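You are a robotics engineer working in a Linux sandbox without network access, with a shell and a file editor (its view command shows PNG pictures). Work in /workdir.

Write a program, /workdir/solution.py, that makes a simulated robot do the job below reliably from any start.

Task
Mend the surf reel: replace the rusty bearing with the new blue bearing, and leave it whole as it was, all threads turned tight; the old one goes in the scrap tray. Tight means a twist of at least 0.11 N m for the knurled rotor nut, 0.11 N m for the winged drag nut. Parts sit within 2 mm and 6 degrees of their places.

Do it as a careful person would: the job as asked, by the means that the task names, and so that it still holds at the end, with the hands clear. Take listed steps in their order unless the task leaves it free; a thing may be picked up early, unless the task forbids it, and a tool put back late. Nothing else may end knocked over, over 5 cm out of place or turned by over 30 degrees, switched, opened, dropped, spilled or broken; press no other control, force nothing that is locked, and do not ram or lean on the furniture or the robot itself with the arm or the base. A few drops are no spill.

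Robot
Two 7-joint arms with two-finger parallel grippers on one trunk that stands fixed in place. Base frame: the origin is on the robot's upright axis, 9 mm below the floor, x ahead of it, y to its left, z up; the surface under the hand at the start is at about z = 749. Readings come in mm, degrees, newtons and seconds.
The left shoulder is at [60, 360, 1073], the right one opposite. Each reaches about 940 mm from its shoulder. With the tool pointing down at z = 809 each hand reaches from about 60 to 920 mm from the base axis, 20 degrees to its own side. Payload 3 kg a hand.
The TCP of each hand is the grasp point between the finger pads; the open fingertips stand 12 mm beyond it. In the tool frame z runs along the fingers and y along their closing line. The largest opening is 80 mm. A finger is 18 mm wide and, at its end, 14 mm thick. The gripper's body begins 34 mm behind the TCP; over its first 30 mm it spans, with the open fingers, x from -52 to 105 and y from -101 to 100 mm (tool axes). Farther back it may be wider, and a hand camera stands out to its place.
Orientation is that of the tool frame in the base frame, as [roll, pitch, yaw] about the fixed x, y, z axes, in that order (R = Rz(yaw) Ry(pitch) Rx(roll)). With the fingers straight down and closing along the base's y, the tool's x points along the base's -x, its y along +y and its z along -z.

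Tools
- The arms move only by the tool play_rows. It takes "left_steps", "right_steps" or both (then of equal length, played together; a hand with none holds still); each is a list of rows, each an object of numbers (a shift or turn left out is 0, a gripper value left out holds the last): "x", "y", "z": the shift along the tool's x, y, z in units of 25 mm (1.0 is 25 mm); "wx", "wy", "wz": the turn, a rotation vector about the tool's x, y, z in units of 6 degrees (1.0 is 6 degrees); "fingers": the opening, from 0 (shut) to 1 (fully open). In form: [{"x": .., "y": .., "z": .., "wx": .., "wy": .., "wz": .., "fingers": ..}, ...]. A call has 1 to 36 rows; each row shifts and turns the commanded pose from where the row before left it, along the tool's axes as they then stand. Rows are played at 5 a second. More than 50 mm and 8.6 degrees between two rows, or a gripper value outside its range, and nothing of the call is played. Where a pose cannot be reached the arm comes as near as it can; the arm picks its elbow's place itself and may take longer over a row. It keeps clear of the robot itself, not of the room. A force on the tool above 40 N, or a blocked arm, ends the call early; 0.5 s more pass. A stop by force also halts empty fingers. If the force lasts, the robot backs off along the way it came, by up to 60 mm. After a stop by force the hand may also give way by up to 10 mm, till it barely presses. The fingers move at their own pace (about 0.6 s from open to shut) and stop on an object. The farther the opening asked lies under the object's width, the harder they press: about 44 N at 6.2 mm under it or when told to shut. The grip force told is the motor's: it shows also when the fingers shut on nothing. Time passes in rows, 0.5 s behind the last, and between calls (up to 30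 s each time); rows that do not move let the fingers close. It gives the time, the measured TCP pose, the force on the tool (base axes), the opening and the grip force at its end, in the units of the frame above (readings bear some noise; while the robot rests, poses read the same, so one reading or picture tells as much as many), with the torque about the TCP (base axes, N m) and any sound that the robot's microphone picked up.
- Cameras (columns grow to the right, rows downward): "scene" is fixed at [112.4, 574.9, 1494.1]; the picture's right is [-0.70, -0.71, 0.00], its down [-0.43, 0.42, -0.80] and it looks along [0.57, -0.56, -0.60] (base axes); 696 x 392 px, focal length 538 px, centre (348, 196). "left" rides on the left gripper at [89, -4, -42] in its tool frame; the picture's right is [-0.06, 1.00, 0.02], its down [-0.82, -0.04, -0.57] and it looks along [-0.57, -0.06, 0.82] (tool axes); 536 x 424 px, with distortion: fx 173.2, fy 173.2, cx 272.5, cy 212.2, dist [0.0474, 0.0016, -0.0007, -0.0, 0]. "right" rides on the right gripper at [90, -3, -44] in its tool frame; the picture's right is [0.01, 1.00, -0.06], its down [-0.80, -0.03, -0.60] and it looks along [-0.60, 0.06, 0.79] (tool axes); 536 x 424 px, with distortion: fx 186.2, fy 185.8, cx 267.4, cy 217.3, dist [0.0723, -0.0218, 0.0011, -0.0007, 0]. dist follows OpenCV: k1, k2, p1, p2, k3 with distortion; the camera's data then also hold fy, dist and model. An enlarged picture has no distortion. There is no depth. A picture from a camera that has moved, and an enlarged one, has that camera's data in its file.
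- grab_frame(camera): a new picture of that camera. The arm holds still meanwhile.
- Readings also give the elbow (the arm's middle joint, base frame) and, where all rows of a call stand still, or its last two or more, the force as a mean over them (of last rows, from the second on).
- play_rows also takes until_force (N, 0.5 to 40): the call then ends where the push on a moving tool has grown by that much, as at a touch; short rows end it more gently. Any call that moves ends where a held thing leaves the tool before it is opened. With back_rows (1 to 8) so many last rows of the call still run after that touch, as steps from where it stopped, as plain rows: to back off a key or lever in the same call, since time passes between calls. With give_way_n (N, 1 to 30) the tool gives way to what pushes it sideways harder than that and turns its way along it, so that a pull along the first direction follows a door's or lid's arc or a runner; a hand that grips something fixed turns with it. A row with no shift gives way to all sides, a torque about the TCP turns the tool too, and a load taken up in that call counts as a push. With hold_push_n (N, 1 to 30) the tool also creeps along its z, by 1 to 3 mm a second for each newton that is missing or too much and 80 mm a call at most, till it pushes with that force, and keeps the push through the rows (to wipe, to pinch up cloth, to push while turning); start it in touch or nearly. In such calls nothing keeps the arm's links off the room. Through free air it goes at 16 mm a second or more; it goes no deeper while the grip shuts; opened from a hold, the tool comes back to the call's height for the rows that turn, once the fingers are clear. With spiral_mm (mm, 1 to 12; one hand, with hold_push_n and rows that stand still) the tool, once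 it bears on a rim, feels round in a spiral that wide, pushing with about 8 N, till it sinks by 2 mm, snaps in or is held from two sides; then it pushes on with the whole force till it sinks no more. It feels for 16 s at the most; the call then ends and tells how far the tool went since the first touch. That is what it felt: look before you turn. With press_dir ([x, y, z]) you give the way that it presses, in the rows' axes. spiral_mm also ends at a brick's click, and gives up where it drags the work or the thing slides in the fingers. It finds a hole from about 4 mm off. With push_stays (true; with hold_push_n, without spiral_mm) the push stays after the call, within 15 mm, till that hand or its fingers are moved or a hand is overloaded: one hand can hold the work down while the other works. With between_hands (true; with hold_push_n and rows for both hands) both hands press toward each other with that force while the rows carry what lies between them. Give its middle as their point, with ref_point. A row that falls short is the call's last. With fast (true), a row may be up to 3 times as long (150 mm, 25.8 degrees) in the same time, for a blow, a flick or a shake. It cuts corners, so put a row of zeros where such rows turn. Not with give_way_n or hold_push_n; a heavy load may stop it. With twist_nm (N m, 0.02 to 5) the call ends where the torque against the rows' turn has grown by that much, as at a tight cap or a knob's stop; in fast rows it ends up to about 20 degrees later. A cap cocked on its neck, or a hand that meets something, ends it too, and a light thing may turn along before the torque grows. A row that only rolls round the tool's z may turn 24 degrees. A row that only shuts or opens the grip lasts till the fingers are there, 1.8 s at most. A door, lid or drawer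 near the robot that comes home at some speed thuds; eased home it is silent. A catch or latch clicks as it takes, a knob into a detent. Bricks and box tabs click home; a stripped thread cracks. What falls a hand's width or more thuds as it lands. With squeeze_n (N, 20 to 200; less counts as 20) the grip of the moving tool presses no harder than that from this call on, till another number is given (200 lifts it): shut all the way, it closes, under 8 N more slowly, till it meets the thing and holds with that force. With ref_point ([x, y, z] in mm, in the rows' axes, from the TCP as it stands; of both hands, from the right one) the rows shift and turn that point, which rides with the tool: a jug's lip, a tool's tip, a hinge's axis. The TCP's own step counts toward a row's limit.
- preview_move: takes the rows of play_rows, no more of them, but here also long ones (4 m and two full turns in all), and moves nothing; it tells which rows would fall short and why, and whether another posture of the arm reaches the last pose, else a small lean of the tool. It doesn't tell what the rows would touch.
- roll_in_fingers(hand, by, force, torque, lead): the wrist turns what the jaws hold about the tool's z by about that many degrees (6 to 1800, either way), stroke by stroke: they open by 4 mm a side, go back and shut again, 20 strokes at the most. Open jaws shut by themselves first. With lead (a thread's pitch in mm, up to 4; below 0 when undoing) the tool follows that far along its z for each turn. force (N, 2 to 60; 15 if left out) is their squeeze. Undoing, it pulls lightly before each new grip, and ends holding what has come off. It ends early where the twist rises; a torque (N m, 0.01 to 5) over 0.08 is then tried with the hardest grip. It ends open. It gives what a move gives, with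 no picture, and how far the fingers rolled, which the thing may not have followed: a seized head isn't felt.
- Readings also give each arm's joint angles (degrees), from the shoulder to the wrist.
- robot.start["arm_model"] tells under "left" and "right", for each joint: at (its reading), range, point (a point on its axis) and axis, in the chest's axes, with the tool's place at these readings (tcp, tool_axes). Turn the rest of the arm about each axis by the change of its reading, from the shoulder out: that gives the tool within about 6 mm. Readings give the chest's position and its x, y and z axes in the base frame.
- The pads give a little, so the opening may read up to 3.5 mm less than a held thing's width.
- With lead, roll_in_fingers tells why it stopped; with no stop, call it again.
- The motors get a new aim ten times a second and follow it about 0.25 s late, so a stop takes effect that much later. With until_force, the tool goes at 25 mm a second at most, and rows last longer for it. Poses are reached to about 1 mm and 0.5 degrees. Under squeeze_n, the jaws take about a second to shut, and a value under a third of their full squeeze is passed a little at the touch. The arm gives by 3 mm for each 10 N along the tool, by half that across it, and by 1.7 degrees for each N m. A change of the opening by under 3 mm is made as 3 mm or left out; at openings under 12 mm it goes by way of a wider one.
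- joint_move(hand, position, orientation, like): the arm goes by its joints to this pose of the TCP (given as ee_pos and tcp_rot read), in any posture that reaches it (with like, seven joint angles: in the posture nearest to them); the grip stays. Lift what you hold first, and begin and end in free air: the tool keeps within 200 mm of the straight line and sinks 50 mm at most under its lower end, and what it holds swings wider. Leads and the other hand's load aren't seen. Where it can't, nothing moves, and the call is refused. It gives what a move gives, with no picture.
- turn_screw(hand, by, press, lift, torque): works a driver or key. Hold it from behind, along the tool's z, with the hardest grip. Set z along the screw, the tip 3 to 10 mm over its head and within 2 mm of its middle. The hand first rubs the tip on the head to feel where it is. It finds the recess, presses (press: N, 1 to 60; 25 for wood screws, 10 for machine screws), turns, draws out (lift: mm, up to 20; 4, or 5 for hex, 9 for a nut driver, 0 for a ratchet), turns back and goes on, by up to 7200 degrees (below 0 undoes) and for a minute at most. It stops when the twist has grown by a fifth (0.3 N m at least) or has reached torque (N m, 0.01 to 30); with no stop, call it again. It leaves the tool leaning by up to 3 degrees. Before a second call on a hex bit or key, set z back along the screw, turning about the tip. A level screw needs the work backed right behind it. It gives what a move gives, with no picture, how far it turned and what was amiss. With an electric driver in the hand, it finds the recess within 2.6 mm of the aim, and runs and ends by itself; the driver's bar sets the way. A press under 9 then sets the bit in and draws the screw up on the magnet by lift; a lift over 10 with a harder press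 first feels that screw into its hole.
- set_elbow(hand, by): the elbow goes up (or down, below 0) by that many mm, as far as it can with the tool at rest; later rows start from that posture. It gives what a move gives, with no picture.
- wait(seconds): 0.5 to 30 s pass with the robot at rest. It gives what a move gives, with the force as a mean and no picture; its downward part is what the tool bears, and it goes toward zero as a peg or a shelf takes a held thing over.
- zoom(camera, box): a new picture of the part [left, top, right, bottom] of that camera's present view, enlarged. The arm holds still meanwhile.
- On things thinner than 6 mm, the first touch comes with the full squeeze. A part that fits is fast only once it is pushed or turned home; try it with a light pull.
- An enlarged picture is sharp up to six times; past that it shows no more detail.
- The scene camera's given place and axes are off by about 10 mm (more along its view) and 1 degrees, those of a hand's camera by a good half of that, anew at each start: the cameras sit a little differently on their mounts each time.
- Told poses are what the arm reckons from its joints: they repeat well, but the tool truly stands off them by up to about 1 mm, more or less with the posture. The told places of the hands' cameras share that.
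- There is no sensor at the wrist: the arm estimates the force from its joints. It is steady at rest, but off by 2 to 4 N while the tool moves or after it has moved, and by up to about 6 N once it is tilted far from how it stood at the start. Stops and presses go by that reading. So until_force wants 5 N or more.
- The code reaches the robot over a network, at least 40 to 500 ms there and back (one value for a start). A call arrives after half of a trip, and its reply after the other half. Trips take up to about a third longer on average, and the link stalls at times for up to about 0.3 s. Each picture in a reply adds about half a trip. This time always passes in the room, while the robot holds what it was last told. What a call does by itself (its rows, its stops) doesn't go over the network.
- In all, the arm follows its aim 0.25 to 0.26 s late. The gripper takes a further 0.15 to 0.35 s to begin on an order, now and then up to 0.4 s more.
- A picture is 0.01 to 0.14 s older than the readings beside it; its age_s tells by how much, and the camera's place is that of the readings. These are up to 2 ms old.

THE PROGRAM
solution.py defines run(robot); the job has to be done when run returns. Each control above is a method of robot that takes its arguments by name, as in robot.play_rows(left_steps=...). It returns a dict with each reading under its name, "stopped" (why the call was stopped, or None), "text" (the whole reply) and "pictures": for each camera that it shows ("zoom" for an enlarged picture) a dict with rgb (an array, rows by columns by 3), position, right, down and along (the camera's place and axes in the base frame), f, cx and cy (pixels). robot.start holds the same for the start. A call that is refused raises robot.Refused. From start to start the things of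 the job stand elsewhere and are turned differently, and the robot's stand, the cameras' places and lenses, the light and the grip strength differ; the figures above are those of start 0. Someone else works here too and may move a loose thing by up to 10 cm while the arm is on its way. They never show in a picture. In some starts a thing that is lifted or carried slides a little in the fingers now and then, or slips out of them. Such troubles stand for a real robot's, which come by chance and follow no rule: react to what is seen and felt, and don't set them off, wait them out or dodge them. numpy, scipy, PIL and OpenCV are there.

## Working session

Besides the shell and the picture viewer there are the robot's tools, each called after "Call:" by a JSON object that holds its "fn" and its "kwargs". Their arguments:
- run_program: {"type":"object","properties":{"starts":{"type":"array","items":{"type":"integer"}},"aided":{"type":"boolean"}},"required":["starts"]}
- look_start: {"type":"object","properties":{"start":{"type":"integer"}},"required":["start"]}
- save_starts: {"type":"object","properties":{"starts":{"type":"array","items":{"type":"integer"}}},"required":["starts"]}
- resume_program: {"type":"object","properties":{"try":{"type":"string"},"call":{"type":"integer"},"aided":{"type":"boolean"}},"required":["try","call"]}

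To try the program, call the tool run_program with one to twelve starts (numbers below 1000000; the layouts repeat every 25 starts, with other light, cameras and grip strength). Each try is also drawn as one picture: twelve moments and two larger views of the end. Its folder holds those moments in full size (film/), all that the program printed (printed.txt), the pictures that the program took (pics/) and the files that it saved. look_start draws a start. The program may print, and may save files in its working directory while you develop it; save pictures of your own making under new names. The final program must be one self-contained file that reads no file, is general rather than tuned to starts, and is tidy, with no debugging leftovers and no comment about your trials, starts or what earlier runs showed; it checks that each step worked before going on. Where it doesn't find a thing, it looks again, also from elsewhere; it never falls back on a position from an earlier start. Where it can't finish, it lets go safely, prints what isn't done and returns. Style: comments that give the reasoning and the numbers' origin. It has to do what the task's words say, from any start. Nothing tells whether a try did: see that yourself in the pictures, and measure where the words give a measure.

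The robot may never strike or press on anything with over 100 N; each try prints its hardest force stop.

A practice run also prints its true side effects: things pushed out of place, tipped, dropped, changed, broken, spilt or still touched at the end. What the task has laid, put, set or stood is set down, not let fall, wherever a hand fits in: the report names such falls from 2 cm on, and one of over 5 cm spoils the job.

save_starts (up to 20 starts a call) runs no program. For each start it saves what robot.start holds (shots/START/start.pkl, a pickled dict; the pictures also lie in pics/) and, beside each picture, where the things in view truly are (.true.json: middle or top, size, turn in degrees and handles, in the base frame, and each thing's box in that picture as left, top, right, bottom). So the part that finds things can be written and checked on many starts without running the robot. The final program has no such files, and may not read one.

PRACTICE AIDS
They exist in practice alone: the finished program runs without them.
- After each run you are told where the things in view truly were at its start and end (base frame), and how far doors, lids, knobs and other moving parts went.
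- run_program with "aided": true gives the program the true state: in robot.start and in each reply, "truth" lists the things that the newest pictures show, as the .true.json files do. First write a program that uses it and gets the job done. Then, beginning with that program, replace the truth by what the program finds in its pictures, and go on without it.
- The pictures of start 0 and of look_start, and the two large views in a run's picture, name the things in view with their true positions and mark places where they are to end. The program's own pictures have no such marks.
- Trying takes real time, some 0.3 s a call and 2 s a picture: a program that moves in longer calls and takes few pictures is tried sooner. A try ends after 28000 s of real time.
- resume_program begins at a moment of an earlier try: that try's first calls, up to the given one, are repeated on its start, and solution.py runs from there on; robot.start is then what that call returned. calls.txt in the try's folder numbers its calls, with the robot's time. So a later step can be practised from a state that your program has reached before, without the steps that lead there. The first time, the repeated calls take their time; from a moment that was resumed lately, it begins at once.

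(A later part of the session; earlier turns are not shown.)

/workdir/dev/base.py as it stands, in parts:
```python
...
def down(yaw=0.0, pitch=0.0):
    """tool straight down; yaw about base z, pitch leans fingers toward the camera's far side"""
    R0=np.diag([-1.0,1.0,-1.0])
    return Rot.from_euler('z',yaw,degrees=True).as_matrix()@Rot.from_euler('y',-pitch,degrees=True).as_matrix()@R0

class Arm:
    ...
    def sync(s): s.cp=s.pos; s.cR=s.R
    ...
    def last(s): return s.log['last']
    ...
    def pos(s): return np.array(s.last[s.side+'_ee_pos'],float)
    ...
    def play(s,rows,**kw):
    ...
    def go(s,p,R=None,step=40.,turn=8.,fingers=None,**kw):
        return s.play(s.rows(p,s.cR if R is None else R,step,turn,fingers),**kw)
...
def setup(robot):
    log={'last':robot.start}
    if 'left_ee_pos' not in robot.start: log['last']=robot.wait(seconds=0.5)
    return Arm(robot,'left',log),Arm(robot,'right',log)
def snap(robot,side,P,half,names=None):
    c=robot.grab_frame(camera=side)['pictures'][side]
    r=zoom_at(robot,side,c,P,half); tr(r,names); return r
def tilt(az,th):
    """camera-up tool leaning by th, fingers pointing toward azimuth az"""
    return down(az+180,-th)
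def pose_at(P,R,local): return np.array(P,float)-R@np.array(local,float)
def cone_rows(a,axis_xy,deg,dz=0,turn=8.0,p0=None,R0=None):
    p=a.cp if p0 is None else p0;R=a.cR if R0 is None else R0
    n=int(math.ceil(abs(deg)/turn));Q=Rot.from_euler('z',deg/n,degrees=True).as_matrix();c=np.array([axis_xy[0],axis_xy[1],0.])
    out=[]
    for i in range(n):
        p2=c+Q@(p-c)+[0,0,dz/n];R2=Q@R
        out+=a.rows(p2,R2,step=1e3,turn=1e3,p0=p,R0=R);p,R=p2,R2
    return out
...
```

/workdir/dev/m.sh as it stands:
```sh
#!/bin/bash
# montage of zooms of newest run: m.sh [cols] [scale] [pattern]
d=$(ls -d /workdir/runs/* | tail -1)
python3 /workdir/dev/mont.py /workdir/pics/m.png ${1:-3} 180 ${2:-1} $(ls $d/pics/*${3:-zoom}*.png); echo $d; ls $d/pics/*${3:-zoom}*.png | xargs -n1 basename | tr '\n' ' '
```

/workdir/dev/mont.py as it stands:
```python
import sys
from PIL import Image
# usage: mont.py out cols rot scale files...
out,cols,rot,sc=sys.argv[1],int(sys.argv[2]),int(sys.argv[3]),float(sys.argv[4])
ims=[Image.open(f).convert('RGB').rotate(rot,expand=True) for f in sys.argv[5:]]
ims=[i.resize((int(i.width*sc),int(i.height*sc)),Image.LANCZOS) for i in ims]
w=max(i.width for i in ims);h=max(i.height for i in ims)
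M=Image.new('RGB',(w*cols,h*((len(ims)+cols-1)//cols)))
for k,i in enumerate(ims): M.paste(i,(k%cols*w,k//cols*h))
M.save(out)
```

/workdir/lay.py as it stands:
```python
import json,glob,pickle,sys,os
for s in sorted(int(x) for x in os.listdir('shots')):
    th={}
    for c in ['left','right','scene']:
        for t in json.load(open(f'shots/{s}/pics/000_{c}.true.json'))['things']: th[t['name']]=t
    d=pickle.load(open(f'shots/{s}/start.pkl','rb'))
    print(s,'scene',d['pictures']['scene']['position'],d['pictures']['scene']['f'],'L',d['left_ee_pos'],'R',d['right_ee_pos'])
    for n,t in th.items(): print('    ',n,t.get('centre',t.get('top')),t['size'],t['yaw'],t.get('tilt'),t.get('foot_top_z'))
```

Call:
{"fn": "resume_program", "kwargs": {"try": "021_start0", "call": 308, "aided": true}}

```text
start 0: the program ran to its end; ended at 590 s after 133 calls; force stops 1, the hardest at 40 N; side effects: none; picture: runs/029_start0/film.png
truly, at the start (base frame, mm): blue bearing middle [453.0, 65.0, 754.0], turned -21.0 degrees; surf reel rotor middle [607.0, 84.0, 861.0], turned -89.0 degrees; surf reel spool middle [599.0, 84.0, 881.0], turned -89.0 degrees; winged drag nut middle [599.0, 84.0, 915.0], turned -89.0 degrees; scrap tray top [666.0, -88.0, 753.0], turned -97.0 degrees
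truly, at the end (base frame, mm): blue bearing middle [453.0, 65.0, 754.0], turned -21.0 degrees; bearing retainer middle [599.0, -15.0, 754.0], turned -89.0 degrees; surf reel rotor middle [648.0, 203.0, 777.0], turned -90.0 degrees; clicker gear middle [470.0, -19.0, 752.0], turned -89.0 degrees; red spool shim middle [529.0, -14.0, 751.0], turned -90.0 degrees; surf reel spool middle [490.0, 200.0, 773.0], turned -89.0 degrees; knurled rotor nut middle [529.0, 35.0, 755.0], turned -89.0 degrees; winged drag nut middle [560.0, 200.0, 758.0], turned 0.0 degrees; rusty bearing middle [599.0, 84.0, 842.0], turned -89.0 degrees; scrap tray top [666.0, -88.0, 753.0], turned -97.0 degrees; scrap tray middle [666.0, -88.0, 760.0], turned -97.0 degrees; pawl spring middle [619.0, 333.0, 753.0], turned -167.0 degrees; surf reel leaflet middle [905.0, 20.0, 881.0], turned -78.0 degrees; fly reel spool middle [717.0, 354.0, 769.0], turned -131.0 degrees; gear cover middle [655.0, -363.0, 768.0], turned -112.0 degrees; gear bridge middle [445.0, -410.0, 786.0], turned -110.0 degrees
.3  4.8] [ -0.7   1.7 -14. ] 20.2 | 
([599.0, 84.0, 843.0], 0, [837.0, 848.0])
push [ 0.3 -0.2  3.4] [-7.1  5.  25.7] None
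([599.0, 84.0, 842.0], 0, [837.0, 848.0])
--- 35 (-7, 10) touch 0.01 [-0.3  0.1 -0.2] [ 0.3 -0.1  1.3] 20.3
0 [-0.3  0.1 -0.1] [  0.2  -2.4 -13.2] 20.5 | 1 [-0.4  0.1  0.1] [ -0.5  -2.3 -14.7] 20.3 | 2 [-0.2  0.2  1.1] [ -0.5  -1.9 -15.4] 20.2 | 3 [-0.4  0.1  1.9] [ -2.1  -0.6 -15.8] 20.2 | 4 [-0.3  0.2  2.9] [ -0.8  -2.3 -16.3] 20.2 | 5 [-0.3  0.3  3.4] [ -1.8  -0.8 -17. ] 20.0 | 
([599.0, 84.0, 843.0], 0, [837.0, 848.0])
push [0.  0.  1.6] [-6.9  5.5 19.9] None
([599.0, 84.0, 842.0], 0, [837.0, 848.0])
--- 60 (-8, 10) touch -0.19 [ 1.2 -0.1  0.3] [1.  0.7 7.1] 20.6
0 [ 1.2 -0.1  0.3] [ 4.8 -0.8 -1.5] 20.6 | 1 [ 1.2 -0.1  0.3] [ 5.2 -1.3 -3.9] 20.6 | 2 [ 1.2 -0.1  0.3] [ 5.7 -1.7 -6.4] 20.6 | 3 [ 1.2 -0.1  0.3] [ 6.1 -1.9 -9. ] 20.6 | 4 [ 1.2 -0.1  0.3] [  6.6  -2.4 -11.2] 20.6 | 5 [0.8 0.2 0.6] [  6.8  -2.2 -13. ] 20.6 | 
([599.0, 84.0, 843.0], 0, [837.0, 848.0])
push [ 0.9 -0.2  2.6] [-8.   5.  26.9] None
([599.0, 84.0, 842.0], 0, [837.0, 848.0])
--- 60 (-9, 5) touch -1.99 [ 1.1 -0.1  1.9] [ 2.5 -1.4  7. ] 20.2
0 [ 1.1 -0.1  1.9] [ 5.2 -1.9 -0.9] 20.2 | 1 [ 1.1 -0.1  1.9] [ 5.6 -2.2 -3.3] 20.2 | 2 [ 1.1 -0.1  1.9] [ 6.  -2.4 -5.7] 20.2 | 3 [ 1.1 -0.1  1.9] [ 6.7 -3.5 -8.3] 20.2 | 4 [ 1.1 -0.1  1.9] [  6.9  -3.6 -10.5] 20.2 | 5 [0.8 0.  2.2] [  6.2  -2.6 -11.9] 20.2 | 
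([599.0, 84.0, 843.0], 0, [837.0, 848.0])
push [ 0.4 -0.2  2.5] [-4.9  2.6 24.5] None
([599.0, 84.0, 842.0], 0, [837.0, 848.0])
--- 70 (-9, 5) touch -0.86 [-0.4  0.2  0.9] [2.6 1.  4.2] 20.3
0 [-0.4  0.2  0.9] [ 7.6 -1.2 -5.4] 20.3 | 1 [-0.4  0.2  0.9] [ 7.9 -1.2 -7.9] 20.3 | 2 [-0.4  0.2  0.9] [ 8.  -1.5 -7.5] 20.3 | 3 [-0.4  0.2  0.9] [  8.5  -1.8 -10.1] 20.3 | 4 [-0.4  0.2  1. ] [  9.1  -2.2 -12.5] 20.3 | 5 [-0.4  0.2  1. ] [  7.7  -0.8 -14.1] 20.3 | 
([599.0, 84.0, 842.0], 0, [837.0, 848.0])
push [ 0.  -0.1  2.7] [-4.4  3.7 24.1] None
([599.0, 84.0, 842.0], 0, [837.0, 848.0])
--- 45 (-4, 7) touch -0.05 [ 0.1  0.1 -0.3] [-0.4  1.1  2. ] 20.3
0 [ 0.1  0.1 -0.2] [ 4.5 -0.2 -8. ] 20.3 | 1 [0.  0.2 0. ] [  5.   -1.2 -10. ] 20.3 | 2 [-0.3  0.4  0.4] [  4.9  -0.5 -11.7] 20.3 | 3 [-0.4  0.4  0.7] [  5.1  -0.6 -11.9] 20.3 | 4 [-0.4  0.3  1.1] [  5.4  -1.  -13.8] 20.2 | 5 [-0.7  0.2  1.9] [  5.6  -1.3 -15.1] 20.2 | 
([599.0, 84.0, 842.0], 0, [837.0, 848.0])
push [0.1 0.1 3.7] [-0.8  0.6  2.5] stopped in row 11 (left hand): the force
([599.0, 84.0, 842.0], 0, [837.0, 848.0])
```

```bash
cd /workdir && cat $(ls -d runs/* | tail -1)/printed.txt; python3 lay.py | cut -c1-260
```

```text
--- 45 (-7, 10) touch -0.15 [ 0.1  0.2 -0.1] [-0.2  0.7  2.7] 20.3
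0 [ 0.1  0.1 -0. ] [  2.2   1.5 -10.9] 20.3 | 1 [-0.1  0.2  0.8] [  1.2   0.7 -13.4] 20.3 | 2 [-0.1  0.   2. ] [ -1.1   2.2 -13.9] 20.2 | 3 [-0.1  0.2  2.8] [  0.2   1.2 -14.4] 20.2 | 4 [-0.1  0.2  3.7] [ -1.9   3.2 -14.4] 20.2 | 5 [-0.2  0.3  4.8] [ -0.7   1.7 -14. ] 20.2 | 
([599.0, 84.0, 843.0], 0, [837.0, 848.0])
push [ 0.3 -0.2  3.4] [-7.1  5.  25.7] None
([599.0, 84.0, 842.0], 0, [837.0, 848.0])
--- 35 (-7, 10) touch 0.01 [-0.3  0.1 -0.2] [ 0.3 -0.1  1.3] 20.3
0 [-0.3  0.1 -0.1] [  0.2  -2.4 -13.2] 20.5 | 1 [-0.4  0.1  0.1] [ -0.5  -2.3 -14.7] 20.3 | 2 [-0.2  0.2  1.1] [ -0.5  -1.9 -15.4] 20.2 | 3 [-0.4  0.1  1.9] [ -2.1  -0.6 -15.8] 20.2 | 4 [-0.3  0.2  2.9] [ -0.8  -2.3 -16.3] 20.2 | 5 [-0.3  0.3  3.4] [ -1.8  -0.8 -17. ] 20.0 | 
([599.0, 84.0, 843.0], 0, [837.0, 848.0])
push [0.  0.  1.6] [-6.9  5.5 19.9] None
([599.0, 84.0, 842.0], 0, [837.0, 848.0])
--- 60 (-8, 10) touch -0.19 [ 1.2 -0.1  0.3] [1.  0.7 7.1] 20.6
0 [ 1.2 -0.1  0.3] [ 4.8 -0.8 -1.5] 20.6 | 1 [ 1.2 -0.1  0.3] [ 5.2 -1.3 -3.9] 20.6 | 2 [ 1.2 -0.1  0.3] [ 5.7 -1.7 -6.4] 20.6 | 3 [ 1.2 -0.1  0.3] [ 6.1 -1.9 -9. ] 20.6 | 4 [ 1.2 -0.1  0.3] [  6.6  -2.4 -11.2] 20.6 | 5 [0.8 0.2 0.6] [  6.8  -2.2 -13. ] 20.6 | 
([599.0, 84.0, 843.0], 0, [837.0, 848.0])
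push [ 0.9 -0.2  2.6] [-8.   5.  26.9] None
([599.0, 84.0, 842.0], 0, [837.0, 848.0])
--- 60 (-9, 5) touch -1.99 [ 1.1 -0.1  1.9] [ 2.5 -1.4  7. ] 20.2
0 [ 1.1 -0.1  1.9] [ 5.2 -1.9 -0.9] 20.2 | 1 [ 1.1 -0.1  1.9] [ 5.6 -2.2 -3.3] 20.2 | 2 [ 1.1 -0.1  1.9] [ 6.  -2.4 -5.7] 20.2 | 3 [ 1.1 -0.1  1.9] [ 6.7 -3.5 -8.3] 20.2 | 4 [ 1.1 -0.1  1.9] [  6.9  -3.6 -10.5] 20.2 | 5 [0.8 0.  2.2] [  6.2  -2.6 -11.9] 20.2 | 
([599.0, 84.0, 843.0], 0, [837.0, 848.0])
push [ 0.4 -0.2  2.5] [-4.9  2.6 24.5] None
([599.0, 84.0, 842.0], 0, [837.0, 848.0])
--- 70 (-9, 5) touch -0.86 [-0.4  0.2  0.9] [2.6 1.  4.2] 20.3
0 [-0.4  0.2  0.9] [ 7.6 -1.2 -5.4] 20.3 | 1 [-0.4  0.2  0.9] [ 7.9 -1.2 -7.9] 20.3 | 2 [-0.4  0.2  0.9] [ 8.  -1.5 -7.5] 20.3 | 3 [-0.4  0.2  0.9] [  8.5  -1.8 -10.1] 20.3 | 4 [-0.4  0.2  1. ] [  9.1  -2.2 -12.5] 20.3 | 5 [-0.4  0.2  1. ] [  7.7  -0.8 -14.1] 20.3 | 
([599.0, 84.0, 842.0], 0, [837.0, 848.0])
push [ 0.  -0.1  2.7] [-4.4  3.7 24.1] None
([599.0, 84.0, 842.0], 0, [837.0, 848.0])
--- 45 (-4, 7) touch -0.05 [ 0.1  0.1 -0.3] [-0.4  1.1  2. ] 20.3
0 [ 0.1  0.1 -0.2] [ 4.5 -0.2 -8. ] 20.3 | 1 [0.  0.2 0. ] [  5.   -1.2 -10. ] 20.3 | 2 [-0.3  0.4  0.4] [  4.9  -0.5 -11.7] 20.3 | 3 [-0.4  0.4  0.7] [  5.1  -0.6 -11.9] 20.3 | 4 [-0.4  0.3  1.1] [  5.4  -1.  -13.8] 20.2 | 5 [-0.7  0.2  1.9] [  5.6  -1.3 -15.1] 20.2 | 
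([599.0, 84.0, 842.0], 0, [837.0, 848.0])
push [0.1 0.1 3.7] [-0.8  0.6  2.5] stopped in row 11 (left hand): the force
([599.0, 84.0, 842.0], 0, [837.0, 848.0])
0 scene [ 112.4  574.9 1494.1] 538.5 L [581.3, 240.0, 1189.8] R [586.7, -172.5, 1201.5]
     blue bearing [453.0, 65.0, 754.0] [22.0, 22.0, 11.0] -21.0 0 [749.0, 760.0]
     surf reel rotor [607.0, 84.0, 861.0] [80.0, 64.0, 56.0] -89.0 0 [833.0, 889.0]
     surf reel spool [599.0, 84.0, 881.0] [57.0, 57.0, 49.0] -89.0 0 [857.0, 906.0]
     winged drag nut [599.0, 84.0, 915.0] [34.0, 34.0, 19.0] -89.0 0 [905.0, 924.0]
     scrap tray [666.0, -88.0, 753.0] [92.0, 72.0] -97.0 None None
1 scene [ 304.2 -632.4 1431. ] 536.5 L [504.7, 244.0, 1103.7] R [572.6, -184.9, 1188.0]
     blue bearing [498.0, 0.0, 746.0] [22.0, 22.0, 11.0] 30.0 0 [740.0, 751.0]
     surf reel rotor [630.0, 60.0, 852.0] [80.0, 64.0, 56.0] -93.0 0 [824.0, 880.0]
     surf reel spool [621.0, 60.0, 873.0] [57.0, 57.0, 49.0] -93.0 0 [848.0, 897.0]
     winged drag nut [621.0, 60.0, 907.0] [34.0, 34.0, 19.0] 178.0 0 [898.0, 917.0]
     scrap tray [599.0, -73.0, 744.0] [92.0, 72.0] -78.0 None None
     red pawl [651.0, 398.0, 744.0] [16.0, 12.0, 8.0] -54.0 0 [740.0, 748.0]
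     pawl spring [669.0, 310.0, 744.0] [11.0, 48.0, 8.0] 170.0 0 [740.0, 748.0]
2 scene [  67.7 -812.7 1681.6] 538.5 L [674.6, 116.3, 1125.6] R [408.7, -316.6, 1116.4]
     blue bearing [625.0, -136.0, 742.0] [22.0, 22.0, 11.0] 97.0 0 [737.0, 748.0]
     surf reel rotor [755.0, -117.0, 849.0] [80.0, 64.0, 56.0] -91.0 0 [821.0, 877.0]
     surf reel spool [746.0, -117.0, 869.0] [57.0, 57.0, 49.0] -91.0 0 [845.0, 894.0]
     winged drag nut [746.0, -117.0, 904.0] [34.0, 34.0, 19.0] 61.0 0 [894.0, 913.0]
     scrap tray [743.0, -273.0, 741.0] [92.0, 72.0] -87.0 None None
     red pawl [734.0, 272.0, 741.0] [16.0, 12.0, 8.0] 16.0 0 [737.0, 745.0]
     pawl spring [789.0, 229.0, 741.0] [11.0, 48.0, 8.0] -114.0 0 [737.0, 745.0]
     bronze click wheel [674.0, 273.0, 740.0] [22.0, 22.0, 7.0] -59.0 0 [737.0, 744.0]
     fly reel spool [868.0, 170.0, 757.0] [98.0, 98.0, 40.0] -89.0 0 [737.0, 777.0]
3 scene [ 367.3  944.8 1672. ] 538.5 L [609.9, 264.9, 1189.4] R [534.2, -153.2, 1161.2]
     blue bearing [540.0, 143.0, 739.0] [22.0, 22.0, 11.0] 134.0 0 [733.0, 744.0]
     surf reel rotor [661.0, 46.0, 845.0] [80.0, 64.0, 56.0] -95.0 0 [817.0, 873.0]
     surf reel spool [652.0, 47.0, 866.0] [57.0, 57.0, 49.0] -95.0 0 [841.0, 890.0]
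     winged drag nut [652.0, 47.0, 901.0] [34.0, 34.0, 19.0] -116.0 0 [891.0, 910.0]
     scrap tray [618.0, -129.0, 744.0] [100.0, 80.0, 22.0] -114.0 0 [733.0, 755.0]
4 scene [ 254.5  871.9 1769.5] 538.5 L [501.8, 364.1, 1154.0] R [605.1, -62.2, 1165.3]
     blue bearing [756.0, 271.0, 737.0] [22.0, 22.0, 11.0] 171.0 0 [732.0, 743.0]
     surf reel rotor [778.0, 163.0, 844.0] [80.0, 64.0, 56.0] -83.0 0 [816.0, 872.0]
     surf reel spool [770.0, 162.0, 864.0] [57.0, 57.0, 49.0] -83.0 0 [840.0, 889.0]
     winged drag nut [770.0, 162.0, 898.0] [34.0, 34.0, 19.0] -83.0 0 [889.0, 908.0]
     scrap tray [699.0, -6.0, 743.0] [100.0, 80.0, 22.0] -68.0 0 [732.0, 754.0]
5 scene [ 156.3 -543.  1377.3] 481.2 L [631.5, 254.8, 1131.1] R [490.9, -154.2, 1132.4]
     blue bearing [552.0, 162.0, 747.0] [22.0, 22.0, 11.0] 173.0 0 [741.0, 752.0]
     surf reel rotor [583.0, 43.0, 853.0] [80.0, 64.0, 56.0] -89.0 0 [825.0, 881.0]
     surf reel spool [575.0, 42.0, 874.0] [57.0, 57.0, 49.0] -89.0 0 [849.0, 898.0]
     winged drag nut [575.0, 42.0, 909.0] [34.0, 34.0, 19.0] -164.0 0 [900.0, 919.0]
     scrap tray [549.0, -163.0, 752.0] [100.0, 80.0, 22.0] -105.0 0 [741.0, 763.0]
     pawl spring [606.0, 429.0, 745.0] [11.0, 48.0, 8.0] -162.0 0 [741.0, 749.0]
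     red pawl [478.0, 398.0, 745.0] [16.0, 12.0, 8.0] -19.0 0 [741.0, 749.0]
     fly reel spool [735.0, 386.0, 761.0] [98.0, 98.0, 40.0] -116.0 0 [741.0, 781.0]
     surf reel leaflet [847.0, 5.0, 874.0] [420.0, 193.0, 265.0] -87.0 0 [741.0, 1007.0]
6 scene [  35.6 -861.7 1622. ] 538.5 L [496.3, 201.0, 1122.5] R [534.0, -255.7, 1178.2]
     blue bearing [640.0, 92.0, 745.0] [22.0, 22.0, 11.0] 73.0 0 [740.0, 751.0]
     surf reel rotor [538.0, 3.0, 852.0] [80.0, 64.0, 56.0] -92.0 0 [824.0, 880.0]
     surf reel spool [530.0, 4.0, 872.0] [57.0, 57.0, 49.0] -92.0 0 [847.0, 896.0]
     winged drag nut [530.0, 4.0, 907.0] [34.0, 34.0, 19.0] 86.0 0 [898.0, 917.0]
     scrap tray [476.0, -134.0, 743.0] [92.0, 72.0] -118.0 None None
     pawl spring [555.0, 370.0, 744.0] [11.0, 48.0, 8.0] 169.0 0 [740.0, 748.0]
     red pawl [479.0, 392.0, 744.0] [16.0, 12.0, 8.0] -27.0 0 [740.0, 748.0]
     bronze click wheel [488.0, 436.0, 743.0] [22.0, 22.0, 7.0] -97.0 0 [740.0, 747.0]
7 scene [ 629.5  487.5 1602.3] 532.2 L [529.8, 127.1, 1103.0] R [528.8, -215.3, 1112.1]
     blue bearing [615.0, -114.0, 745.0] [22.0, 22.0, 11.0] 43.0 0 [739.0, 750.0]
     surf reel rotor [793.0, -79.0, 851.0] [80.0, 64.0, 56.0] -85.0 0 [823.0, 879.0]
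     surf reel spool [785.0, -80.0, 872.0] [57.0, 57.0, 49.0] -85.0 0 [847.0, 896.0]
     winged drag nut [785.0, -80.0, 908.0] [34.0, 34.0, 19.0] -112.0 0 [898.0, 917.0]
     scrap tray [705.0, 85.0, 750.0] [100.0, 80.0, 22.0] -166.0 0 [739.0, 761.0]
     red pawl [721.0, 208.0, 743.0] [16.0, 12.0, 8.0] 2.0 0 [739.0, 747.0]
     bronze click wheel [672.0, 314.0, 743.0] [22.0, 22.0, 7.0] -89.0 0 [739.0, 746.0]
8 scene [ 334.   109.8 1777.4] 538.5 L [485.7, 262.0, 1167.6] R [481.4, -239.8, 1097.4]
     blue bearing [670.0, 123.0, 746.0] [22.0, 22.0, 11.0] -48.0 0 [740.0, 751.0]
     surf reel rotor [640.0, 13.0, 852.0] [80.0, 64.0, 56.0] -89.0 0 [824.0, 880.0]
     surf reel spool [632.0, 13.0, 873.0] [57.0, 57.0, 49.0] -89.0 0 [848.0, 897.0]
     winged drag nut [632.0, 13.0, 907.0] [34.0, 34.0, 19.0] -89.0 0 [897.0, 916.0]
     scrap tray [581.0, -152.0, 751.0] [100.0, 80.0, 22.0] -83.0 0 [740.0, 762.0]
     gear bridge [476.0, -456.0, 777.0] [103.0, 103.0, 74.0] -46.0 0 [740.0, 814.0]
     red pawl [575.0, 341.0, 744.0] [16.0, 12.0, 8.0] 19.0 0 [740.0, 748.0]
9 scene [ 597.9  934.7 1602.6] 538.5 L [537.5, 108.5, 1182.3] R [450.6, -286.1, 1187.5]
     blue bearing [695.0, 79.0, 745.0] [22.0, 22.0, 11.0] 93.0 0 [739.0, 750.0]
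     surf reel rotor [771.0, -83.0, 851.0] [80.0, 64.0, 56.0] -90.0 0 [823.0, 880.0]
     surf reel spool [762.0, -83.0, 872.0] [57.0, 57.0, 49.0] -90.0 0 [847.0, 896.0]
     winged drag nut [762.0, -83.0, 907.0] [34.0, 34.0, 19.0] 22.0 0 [898.0, 917.0]
     scrap tray [767.0, -237.0, 743.0] [92.0, 72.0] -123.0 None None
10 scene [ 174.4 -529.  1463.4] 505.2 L [553.9, 315.3, 1156.0] R [549.1, -247.2, 1131.4]
     blue bearing [420.0, 100.0, 739.0] [22.0, 22.0, 11.0] 65.0 0 [734.0, 745.0]
     surf reel rotor [550.0, 54.0, 846.0] [80.0, 64.0, 56.0] -93.0 0 [818.0, 874.0]
     surf reel spool [542.0, 55.0, 866.0] [57.0, 57.0, 49.0] -93.0 0 [842.0, 891.0]
     winged drag nut [542.0, 55.0, 901.0] [34.0, 34.0, 19.0] -9.0 0 [892.0, 911.0]
     scrap tray [491.0, -93.0, 745.0] [100.0, 80.0, 22.0] -81.0 0 [734.0, 756.0]
     red pawl [513.0, 393.0, 738.0] [16.0, 12.0, 8.0] -7.0 0 [734.0, 742.0]
     gear cover [515.0, -441.0, 753.0] [103.0, 103.0, 38.0] -66.0 0 [734.0, 772.0]
     pawl spring [639.0, 375.0, 738.0] [11.0, 48.0, 8.0] 165.0 0 [734.0, 742.0]
     bronze click wheel [489.0, 434.0, 737.0] [22.0, 22.0, 7.0] -52.0 0 [734.0, 741.0]
     fly reel spool [732.0, 368.0, 754.0] [98.0, 98.0, 40.0] -158.0 0 [734.0, 774.0]
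11 scene [ 511.9  819.2 1549.7] 480.8 L [461.2, 350.5, 1122.0] R [406.9, -59.5, 1103.4]
     blue bearing [662.0, 402.0, 752.0] [22.0, 22.0, 11.0] -20.0 0 [747.0, 758.0]
     surf reel rotor [794.0, 155.0, 859.0] [80.0, 64.0, 56.0] -86.0 0 [831.0, 887.0]
     surf reel spool [786.0, 154.0, 879.0] [57.0, 57.0, 49.0] -86.0 0 [855.0, 904.0]
     winged drag nut [786.0, 154.0, 915.0] [34.0, 34.0, 19.0] 108.0 0 [905.0, 924.0]
     scrap tray [582.0, 244.0, 758.0] [100.0, 80.0, 22.0] 108.0 0 [747.0, 769.0]
     red pawl [695.0, 434.0, 751.0] [16.0, 12.0, 8.0] 34.0 0 [747.0, 755.0]
```

```bash
cd /workdir && cat > dev/e1.py <<'E'
def run(robot):
    L,Rr=setup(robot)
    A=[599.2,84.2]
    def tru():
        for cam in ('left','right'):
            ts=[t for t in robot.grab_frame(camera=cam)['truth'] if 'rusty' in t['name']]
            if ts: return ts[0]['centre'],ts[0]['tilt'],ts[0]['foot_top_z'],ts[0]['yaw']
    L.go(L.cp,fingers=32)
    th,loc=40,(-7,10)
    R=tilt(0,th);s,c=math.sin(math.radians(th)),math.cos(math.radians(th))
    h=(loc[0]+9)*s+(12-loc[1])*c
    p0=pose_at(A+[840.3+h],R,[loc[0],0,loc[1]])
    L.go(p0+[0,0,6],R,step=5,turn=4,fingers=32);L.sync()
    L.go(p0,step=3);L.go(p0,fingers=0,squeeze_n=200);L.go(p0)
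    print((L.pos-p0).round(1),L.force,L.width)
    L.go(p0+[-.7,0,2.5])
    for deg,dz in ((20,1.5),(-40,3),(40,3),(-40,4),(40,6),(-40,8)):
        L.play(cone_rows(L,A,deg,dz,turn=4))
        print(deg,round(L.cp[2]-p0[2],1),(L.pos-L.cp).round(1),L.force,L.last['left_torque'],L.width,tru())
E
cat dev/base.py dev/e1.py > solution.py
```

```text
(no output)
```

Call:
{"fn": "resume_program", "kwargs": {"try": "021_start0", "call": 308, "aided": true}}

```text
start 0: the program ran to its end; ended at 480 s after 18 calls; force stops 0; side effects: surf rusty is still touched; picture: runs/030_start0/film.png
truly, at the start (base frame, mm): blue bearing middle [453.0, 65.0, 754.0], turned -21.0 degrees; surf reel rotor middle [607.0, 84.0, 861.0], turned -89.0 degrees; surf reel spool middle [599.0, 84.0, 881.0], turned -89.0 degrees; winged drag nut middle [599.0, 84.0, 915.0], turned -89.0 degrees; scrap tray top [666.0, -88.0, 753.0], turned -97.0 degrees
truly, at the end (base frame, mm): blue bearing middle [453.0, 65.0, 754.0], turned -21.0 degrees; bearing retainer middle [599.0, -15.0, 754.0], turned -89.0 degrees; surf reel rotor middle [648.0, 203.0, 777.0], turned -90.0 degrees; clicker gear middle [470.0, -19.0, 752.0], turned -89.0 degrees; red spool shim middle [529.0, -14.0, 751.0], turned -90.0 degrees; surf reel spool middle [490.0, 200.0, 773.0], turned -89.0 degrees; knurled rotor nut middle [529.0, 35.0, 755.0], turned -89.0 degrees; winged drag nut middle [560.0, 200.0, 758.0], turned 0.0 degrees; rusty bearing middle [599.0, 84.0, 863.0], turned -103.0 degrees; scrap tray top [666.0, -88.0, 753.0], turned -97.0 degrees; scrap tray middle [666.0, -88.0, 760.0], turned -97.0 degrees; pawl spring middle [619.0, 333.0, 753.0], turned -167.0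 degrees; surf reel leaflet middle [905.0, 20.0, 881.0], turned -78.0 degrees; fly reel spool middle [717.0, 354.0, 769.0], turned -131.0 degrees; red pawl middle [571.0, 435.0, 753.0], turned -19.0 degrees; pawl spring middle [636.0, 432.0, 753.0], turned -160.0 degrees
[-0.5 -0.4 -0.2] [0.7 0.9 3.7] 20.3
20 4.0 [-0.2  0.4 -3.2] [ 2.6  0.8 -9.3] [0.02, 0.48, -0.11] 20.3 ([599.0, 84.0, 843.0], 0, [837.0, 849.0], -70.0)
-40 7.0 [ 0.1 -0.3 -3.2] [-1.   2.4 -8.2] [0.02, 0.31, -0.07] 20.3 ([599.0, 84.0, 845.0], 0, [839.0, 850.0], -104.0)
40 10.0 [ 0.3  0.5 -3.9] [-1.3 -3.6 -9.5] [0.01, 0.3, 0.0] 20.3 ([599.0, 84.0, 847.0], 0, [842.0, 853.0], -64.0)
-40 14.0 [ 0.3 -0.2 -4.8] [ -1.5  -0.6 -12.1] [0.07, 0.57, -0.16] 20.3 ([599.0, 84.0, 850.0], 0, [845.0, 856.0], -103.0)
40 20.0 [ 0.3  0.2 -4.7] [ -2.5  -0.3 -17.7] [-0.19, 0.3, 0.01] 20.3 ([599.0, 84.0, 856.0], 0, [851.0, 862.0], -63.0)
-40 28.0 [ 0.4 -0.3 -5.1] [ -6.2   0.5 -17.5] [0.01, 0.45, -0.05] 20.3 ([599.0, 84.0, 863.0], 0, [858.0, 869.0], -103.0)
```

```bash
cd /workdir && cat > dev/e1.py <<'E'
def run(robot):
    L,Rr=setup(robot)
    A=[599.2,84.2];T=749
    def tru(n):
        for cam in ('left','right'):
            ts=[t for t in robot.grab_frame(camera=cam)['truth'] if n in t['name']]
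            if ts: return ts[0]['centre'],ts[0]['tilt'],ts[0]['foot_top_z'],ts[0]['yaw']
    def rep(k,n=None): print(k,L.last['clock'],L.pos.round(1),(L.pos-L.cp).round(1),L.force,L.width,(L.last['stopped'] or '')[:50],tru(n) if n else '')
    L.cp=L.cp+[-.4,.3,5.1]
    L.play(cone_rows(L,A,20,12,turn=4));rep('off','rusty');L.sync()
    L.go(L.cp+[0,0,75],step=10);rep('up','rusty')
    R=tilt(0,20);loc=[-5,0,10]
    L.go(pose_at([666,-88,T+190],R,loc),R)
    L.go(pose_at([666,-88,T+20],R,loc),R,step=25);L.sync()
    L.go(pose_at([666,-88,T+0],R,loc),step=2,until_force=6);rep('tray','rusty')
    L.go(L.cp,fingers=32);L.go(L.cp+[0,0,100]);rep('left','rusty')
    B=[453,65];R=down(0)
    L.go(B+[T+120],R);L.go(B+[T+40],fingers=34);L.sync()
    snap(robot,'left',B+[T+11],45)
    L.go(B+[T+15],step=10);L.go(L.cp,fingers=0,squeeze_n=30);L.go(L.cp);L.go(L.cp,fingers=34)
    L.go(L.cp,down(-90));L.go(L.cp,fingers=0);L.go(L.cp);L.go(L.cp,fingers=34);L.go(L.cp,down(0));L.go(L.cp,fingers=0,squeeze_n=200);L.go(L.cp);rep('grip','blue')
    L.go(B+[T+200]);L.go(A+[T+200]);L.go(A+[T+187],step=5);L.sync();L.go(A+[T+187]);rep('over','blue')
    snap(robot,'left',A+[T+170],45)
    L.go(A+[T+142],step=3,until_force=6);rep('shaft','blue')
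    for z in (138,137,136,135,134,133,132.3):
        L.go(A+[T+z]);rep(z)
    rep('end','blue')
E
cat dev/base.py dev/e1.py > solution.py
```

```text
(no output)
```

Call:
{"fn": "resume_program", "kwargs": {"try": "030_start0", "call": 326, "aided": true}}

```text
start 0: the program crashed; ended at 525 s after 35 calls; force stops 0; side effects: surf bearing is still touched; picture: runs/031_start0/film.png
truly, at the start (base frame, mm): blue bearing middle [453.0, 65.0, 754.0], turned -21.0 degrees; surf reel rotor middle [607.0, 84.0, 861.0], turned -89.0 degrees; surf reel spool middle [599.0, 84.0, 881.0], turned -89.0 degrees; winged drag nut middle [599.0, 84.0, 915.0], turned -89.0 degrees; scrap tray top [666.0, -88.0, 753.0], turned -97.0 degrees
truly, at the end (base frame, mm): blue bearing middle [536.0, 82.0, 861.0], turned -12.0 degrees; bearing retainer middle [599.0, -15.0, 754.0], turned -89.0 degrees; surf reel rotor middle [648.0, 203.0, 777.0], turned -90.0 degrees; clicker gear middle [470.0, -19.0, 752.0], turned -89.0 degrees; red spool shim middle [529.0, -14.0, 751.0], turned -90.0 degrees; surf reel spool middle [490.0, 200.0, 773.0], turned -89.0 degrees; knurled rotor nut middle [529.0, 35.0, 755.0], turned -89.0 degrees; winged drag nut middle [560.0, 200.0, 758.0], turned 0.0 degrees; rusty bearing middle [662.0, -89.0, 758.0], turned -84.0 degrees; scrap tray top [667.0, -89.0, 753.0], turned -97.0 degrees; scrap tray middle [667.0, -89.0, 760.0], turned -97.0 degrees; pawl spring middle [619.0, 333.0, 753.0], turned -167.0 degrees; gear cover middle [655.0, -363.0, 768.0], turned -112.0 degrees; fly reel spool middle [717.0, 354.0, 769.0], turned -131.0 degrees; surf reel leaflet middle [905.0, 20.0, 881.0], turned -78.0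 degrees; gear bridge middle [445.0, -410.0, 786.0], turned -110.0 degrees
off 482.3 [596.9  83.5 894.3] [-0.3 -0.4 -1. ] [0.1 0.1 1.2] 20.3  ([598.0, 83.0, 878.0], 1, [873.0, 884.0], -83.0)
up 485.3 [596.9  84.1 970. ] [0.  0.6 0.7] [1.1 1.3 0.7] 20.3  ([598.0, 84.0, 954.0], 1, [948.0, 960.0], -83.0)
tray 490.7 [667.5 -88.3 776.7] [0. 0. 0.] [ 1.2 -0.4  0.9] 20.3 stopped in row 6 (left hand): the force on the too ([663.0, -89.0, 762.0], 21, [752.0, 771.0], -83.0)
left 493.3 [667.3 -87.9 876.9] [-0.2  0.4  0.2] [-0.5  0.8  2.2] 32.3  ([662.0, -89.0, 758.0], 0, [753.0, 764.0], -84.0)
     T blue bearing [453.0, 65.0, 754.0] [22.0, 22.0, 11.0] -21.0 0 [749.0, 760.0]
     T bearing retainer [599.0, -15.0, 754.0] [33.0, 33.0, 10.0] -89.0 0 [749.0, 759.0]
     T surf reel rotor [648.0, 203.0, 777.0] [80.0, 64.0, 56.0] -90.0 0 [749.0, 805.0]
     T clicker gear [470.0, -19.0, 752.0] [16.0, 16.0, 6.0] -89.0 0 [749.0, 755.0]
     T red spool shim [529.0, -14.0, 751.0] [22.0, 22.0, 5.0] -90.0 0 [749.0, 754.0]
     T surf reel spool [490.0, 200.0, 773.0] [57.0, 57.0, 49.0] -89.0 0 [749.0, 798.0]
     T knurled rotor nut [529.0, 35.0, 755.0] [21.0, 21.0, 13.0] -89.0 0 [749.0, 762.0]
     T winged drag nut [560.0, 200.0, 758.0] [34.0, 34.0, 19.0] 0.0 0 [749.0, 768.0]
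     T rusty bearing [662.0, -89.0, 758.0] [22.0, 22.0, 11.0] -84.0 0 [753.0, 764.0]
grip 512.0 [453.9  65.1 766.5] [-0.9  0.3 -0.4] [-0.7  0.6  5.4] 21.0  ([456.0, 66.0, 754.0], 1, [749.0, 760.0], -20.0)
over 524.3 [531.8  81.6 873.6] [0. 0. 0.] [-0.3  1.3  1.9] 20.6  ([536.0, 82.0, 861.0], 13, [853.0, 869.0], -12.0)
Traceback (most recent call last):
  File "solution.py", line 121, in run
    snap(robot,'left',A+[T+170],45)
    ~~~~^^^^^^^^^^^^^^^^^^^^^^^^^^^
  File "solution.py", line 83, in snap
    r=zoom_at(robot,side,c,P,half); tr(r,names); return r
  File "solution.py", line 60, in zoom_at
    return robot.zoom(camera=side,box=[int(u-half),int(v-half*0.79),int(u+half),int(v+half*0.79)])
           ~~~~~~~~~~^^^^^^^^^^^^^^^^^^^^^^^^^^^^^^^^^^^^^^^^^^^^^^^^^^^^^^^^^^^^^^^^^^^^^^^^^^^^^
Refused: 450 is not a number from 0 to 424
```

```bash
cd /workdir && head -8 $(ls -d runs/* | tail -1)/printed.txt; dev/m.sh 2
```

```text
off 482.3 [596.9  83.5 894.3] [-0.3 -0.4 -1. ] [0.1 0.1 1.2] 20.3  ([598.0, 83.0, 878.0], 1, [873.0, 884.0], -83.0)
up 485.3 [596.9  84.1 970. ] [0.  0.6 0.7] [1.1 1.3 0.7] 20.3  ([598.0, 84.0, 954.0], 1, [948.0, 960.0], -83.0)
tray 490.7 [667.5 -88.3 776.7] [0. 0. 0.] [ 1.2 -0.4  0.9] 20.3 stopped in row 6 (left hand): the force on the too ([663.0, -89.0, 762.0], 21, [752.0, 771.0], -83.0)
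left 493.3 [667.3 -87.9 876.9] [-0.2  0.4  0.2] [-0.5  0.8  2.2] 32.3  ([662.0, -89.0, 758.0], 0, [753.0, 764.0], -84.0)
     T blue bearing [453.0, 65.0, 754.0] [22.0, 22.0, 11.0] -21.0 0 [749.0, 760.0]
     T bearing retainer [599.0, -15.0, 754.0] [33.0, 33.0, 10.0] -89.0 0 [749.0, 759.0]
     T surf reel rotor [648.0, 203.0, 777.0] [80.0, 64.0, 56.0] -90.0 0 [749.0, 805.0]
     T clicker gear [470.0, -19.0, 752.0] [16.0, 16.0, 6.0] -89.0 0 [749.0, 755.0]
/workdir/runs/031_start0
400_zoom.png 
```

View /workdir/pics/m.png

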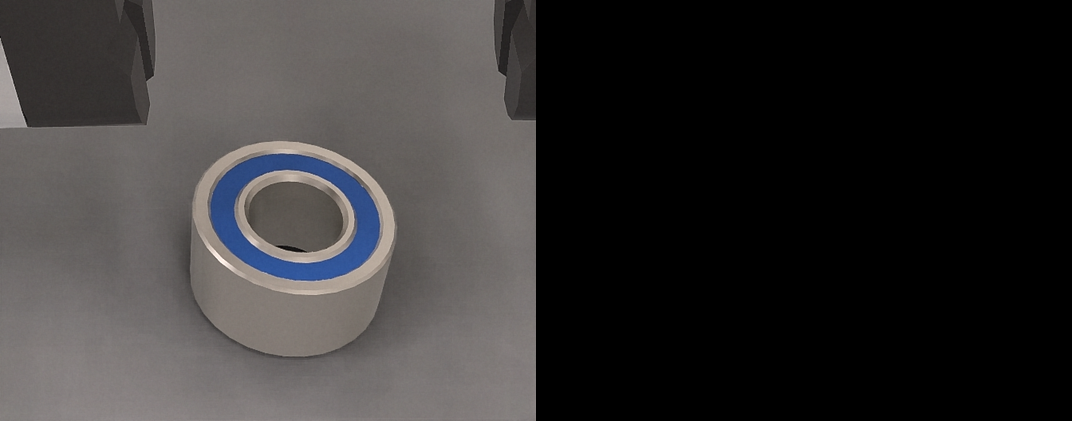

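```bash
cd /workdir && tail -24 runs/031_start0/calls.txt | cut -c1-330; python3 - <<'E'
import pickle
s=pickle.load(open('shots/0/start.pkl','rb'))
print(s.keys()); import pprint; pprint.pprint(s['arm_model'],width=200)
E
```

```text
337 493.3 s grab_frame
338 497.3 s play_rows
339 498.7 s play_rows
340 498.7 s grab_frame
341 498.8 s zoom
342 500.1 s play_rows
343 501.9 s play_rows
344 502.7 s play_rows
345 504.3 s play_rows
346 505.4 s play_rows
347 506.9 s play_rows
348 507.7 s play_rows
349 509.3 s play_rows
350 510.1 s play_rows
351 511.3 s play_rows
352 512.0 s play_rows
353 512.1 s grab_frame
354 512.9 s play_rows
355 513.8 s play_rows
356 521.5 s play_rows
357 523.5 s play_rows
358 524.3 s play_rows
359 524.3 s grab_frame
360 524.4 s grab_frame
dict_keys(['stopped', 'text', 'clock', 'left_ee_pos', 'left_tcp_rot', 'left_contact_force', 'left_torque', 'left_width', 'left_grasp_force', 'left_joint angles', 'left_elbow', 'right_ee_pos', 'right_tcp_rot', 'right_contact_force', 'right_torque', 'right_width', 'right_grasp_force', 'right_joint angles', 'right_elbow', 'chest position', 'chest axes', 'pictures', 'arm_model'])
{'left': {'at': [7.37, -5.15, 5.32, 107.03, 0.48, 78.13, 12.55],
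          'axis': [[0.0, 0.0, -1.0], [0.1283, 0.9917, 0.0], [0.0891, -0.0115, -0.996], [0.2193, 0.9756, 0.0083], [-0.9551, 0.2129, 0.2061], [0.2176, 0.976, 0.0], [0.0004, -0.0001, 1.0]],
          'point': [[60.0, 360.0, 0.0], [60.0, 360.0, 0.0], [31.8, 363.6, 314.7], [112.0, 345.6, 322.1], [495.2, 259.4, 323.7], [495.2, 259.4, 323.7], [581.1, 240.3, 216.7]],
          'range': [[-164.0, 164.0], [-99.0, 99.0], [-164.0, 164.0], [6.0, 174.0], [-164.0, 164.0], [-33.0, 179.0], [-209.0, 119.0]],
          'slides': [False, False, False, False, False, False, False],
          'tcp': [581.0, 240.3, 116.7],
          'tool_axes': [[-1.0, 0.0003, 0.0004], [0.0003, 1.0, 0.0001], [-0.0004, 0.0001, -1.0]]},
 'right': {'at': [14.51, -0.62, 5.05, 100.01, 0.08, 80.67, 19.59],
           'axis': [[0.0, 0.0, 1.0], [-0.2506, 0.9681, 0.0], [-0.0105, -0.0027, 0.9999], [-0.3349, 0.9423, -0.001], [0.9297, 0.3302, -0.1631], [-0.3346, 0.9423, 0.0004], [-0.001, 0.0001, -1.0]],
           'point': [[60.0, -360.0, 0.0], [60.0, -360.0, 0.0], [56.7, -360.9, 316.0], [134.4, -333.2, 316.9], [504.1, -201.9, 335.7], [504.1, -201.9, 335.7], [586.9, -172.4, 228.6]],
           'range': [[-164.0, 164.0], [-99.0, 99.0], [-164.0, 164.0], [6.0, 174.0], [-164.0, 164.0], [-33.0, 179.0], [-209.0, 119.0]],
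           'slides': [False, False, False, False, False, False, False],
           'tcp': [586.8, -172.4, 128.6],
           'tool_axes': [[-1.0, 0.0007, 0.001], [0.0007, 1.0, 0.0001], [-0.001, 0.0001, -1.0]]}}
```

```bash
cd /workdir && cat > dev/base2.py <<'E'
import math
import numpy as np, cv2
from scipy.spatial.transform import Rotation as Rot

def attitude(yaw, lean=0.0):
    return Rot.from_euler('ZY', [yaw, -lean], degrees=True).as_matrix() @ np.diag([-1.0, 1.0, -1.0])

class Hand:
    def __init__(s, robot, side, state):
        s.robot, s.side, s.state = robot, side, state
        s.sign = 1 if side == 'left' else -1
        s.yaw = s.sign*(s.read('joint angles')[6]-30); s.sync()
    def read(s, key): return s.state['last'][s.side+'_'+key]
    @property
    def pos(s): return np.array(s.read('ee_pos'), float)
    @property
    def R(s): return Rot.from_euler('xyz', s.read('tcp_rot'), degrees=True).as_matrix()
    @property
    def width(s): return s.read('width')
    @property
    def force(s): return np.array(s.read('contact_force'), float)
    def sync(s):
        s.aim_p, s.aim_R = s.pos, s.R
        y = s.aim_R[:, 1]
        raw = math.degrees(math.atan2(-y[0], y[1]))
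        s.yaw = raw + 360*round((s.yaw-raw)/360)
        M = attitude(s.yaw).T @ s.aim_R
        s.lean = math.degrees(math.atan2(-M[0, 2], M[2, 2]))
    def path(s, P, yaw, lean, loc, step, turn):
        loc = np.array(loc, float); P0 = s.aim_p + s.aim_R @ loc; P = np.array(P, float)
        end = P - attitude(yaw, lean) @ loc
        roll_only = abs(lean) < 1 and abs(s.lean) < 1 and np.hypot(*(end-s.aim_p)[:2]) < 3 and turn is None
        turn = turn or (22 if roll_only else 8)
        n = max(1, math.ceil(np.linalg.norm(end-s.aim_p)/step), math.ceil(math.hypot(yaw-s.yaw, lean-s.lean)/turn))
        out = []
        for t in np.arange(1, n+1)/n:
            R = attitude(s.yaw+t*(yaw-s.yaw), s.lean+t*(lean-s.lean))
            out.append((P0+t*(P-P0)-R@loc, R))
        return out
    def rows(s, poses):
        p, R = s.aim_p, s.aim_R; out = []
        for p2, R2 in poses:
            d = R.T@(p2-p)/25; w = Rot.from_matrix(R.T@R2).as_rotvec(degrees=True)/6
            out.append(dict(zip(('x','y','z','wx','wy','wz'), map(float, (*d, *w))))); p, R = p2, R2
        return out
    def play(s, rows, **kw):
        for i in range(0, len(rows), 36):
            r = s.state['last'] = s.robot.play_rows(**{s.side+'_steps': rows[i:i+36]}, **kw)
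            if r['stopped'] or 'out of reach' in r['text']: return False
        return True
    def move(s, P, yaw=None, lean=None, loc=(0,0,0), step=45., turn=None, fingers=None, **kw):
        yaw = s.yaw if yaw is None else yaw; lean = s.lean if lean is None else lean
        poses = s.path(P, yaw, lean, loc, step, turn); rows = s.rows(poses)
        if fingers is not None: rows[0]['fingers'] = fingers/80
        ok = s.play(rows, **kw)
        s.aim_p, s.aim_R = poses[-1]; s.yaw, s.lean = yaw, lean
        if not ok: s.sync()
        return ok
    def shift(s, d, **kw): return s.move(s.aim_p+np.array(d, float), **kw)
    def jaws(s, mm, **kw): return s.play([{'fingers': mm/80}], **kw)
    def settle(s, P, yaw=None, lean=None, loc=(0,0,0), n=2):
        yaw = s.yaw if yaw is None else yaw; lean = s.lean if lean is None else lean
        for _ in range(n):
            s.sync(); s.move(P, yaw, lean, loc)
    def at(s, loc): return s.pos + s.R@np.array(loc, float)

def project(cam,P):
    P=np.atleast_2d(np.array(P,float))-np.array(cam['position'])
    x=P@np.array(cam['right']);y=P@np.array(cam['down']);z=P@np.array(cam['along'])
    x=x/z;y=y/z
    if cam.get('dist') is not None:
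        k1,k2,p1,p2,k3=cam['dist'];r2=x*x+y*y;f=1+k1*r2+k2*r2**2+k3*r2**3
        x,y=x*f+2*p1*x*y+p2*(r2+2*x*x),y*f+p1*(r2+2*y*y)+2*p2*x*y
    return np.stack([cam['cx']+cam['f']*x,cam['cy']+cam.get('fy',cam['f'])*y],-1)
def snap(robot,side,P,half):
    c=robot.grab_frame(camera=side)['pictures'][side];u,v=project(c,P)[0]
    u=min(max(u,half),536-half);v=min(max(v,half*.79),424-half*.79)
    return robot.zoom(camera=side,box=[int(u-half),int(v-half*0.79),int(u+half),int(v+half*0.79)])
def setup(robot):
    st={'last':robot.start}
    if 'left_ee_pos' not in robot.start: st['last']=robot.wait(seconds=0.5)
    return Hand(robot,'left',st),Hand(robot,'right',st)
def tru(robot,n,cams=('left','right')):
    for cam in cams:
        ts=[t for t in robot.grab_frame(camera=cam)['truth'] if n in t['name']]
        if ts: return ts[0]['centre'],ts[0]['tilt'],ts[0]['foot_top_z'],ts[0]['yaw']
def rep(L,k,n=None):
    r=L.state['last'];known=('clock','left_','right_','chest ','left joints','right joints','stops so far','stopped in')
    print(k,r['clock'],L.pos.round(1),(L.pos-L.aim_p).round(1),L.force,L.width,'j7',L.read('joint angles')[6],(r['stopped'] or '')[:50],tru(L.robot,n) if n else '')
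    for l in r['text'].split('\n'):
        if not l.startswith(known): print('     |',l)
E
cat > dev/e1.py <<'E'
def run(robot):
    L,Rr=setup(robot);L.yaw=-180;L.sync();print(L.yaw,L.lean,L.read('joint angles'))
    A=[599.2,84.2];T=749;B=[453,65]
    r=robot.preview_move(left_steps=L.rows(L.path(B+[T+120],-360,0,(0,0,0),45,None)));print({k:v for k,v in r.items()})
    r=robot.preview_move(left_steps=L.rows(L.path(B+[T+120],0,0,(0,0,0),150,30)));print({k:v for k,v in r.items()})
    L.shift([0,0,90]);L.move(B+[T+200],0,0);rep(L,'mv');print(L.read('joint angles'))
    L.move(B+[T+40],fingers=34);rep(L,'dn')
    for i in range(3): L.settle(B+[T+40],0,0,n=1);rep(L,'settle');print(L.read('tcp_rot'))
    L.move(B+[T+15],step=10);rep(L,'low');L.jaws(0,squeeze_n=30);rep(L,'shut');L.jaws(34)
    L.move(B+[T+15],-90);rep(L,'rot');L.jaws(0);rep(L,'shut');L.jaws(34);L.move(B+[T+15],0);L.jaws(0,squeeze_n=200);rep(L,'grip','blue')
    L.move(B+[T+200]);L.move(A+[T+200]);L.move(A+[T+187],step=5);rep(L,'over')
    for i in range(2): L.settle(A+[T+187],0,0,n=1);rep(L,'settle')
    snap(robot,'left',A+[T+170],45)
    L.move(A+[T+142],step=3,until_force=6);rep(L,'shaft','blue')
    for z in (138,137,136,135,134,133,132.3):
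        L.move(A+[T+z]);rep(L,z)
    rep(L,'end','blue')
E
cat dev/base2.py dev/e1.py > solution.py
```

```text
(no output)
```

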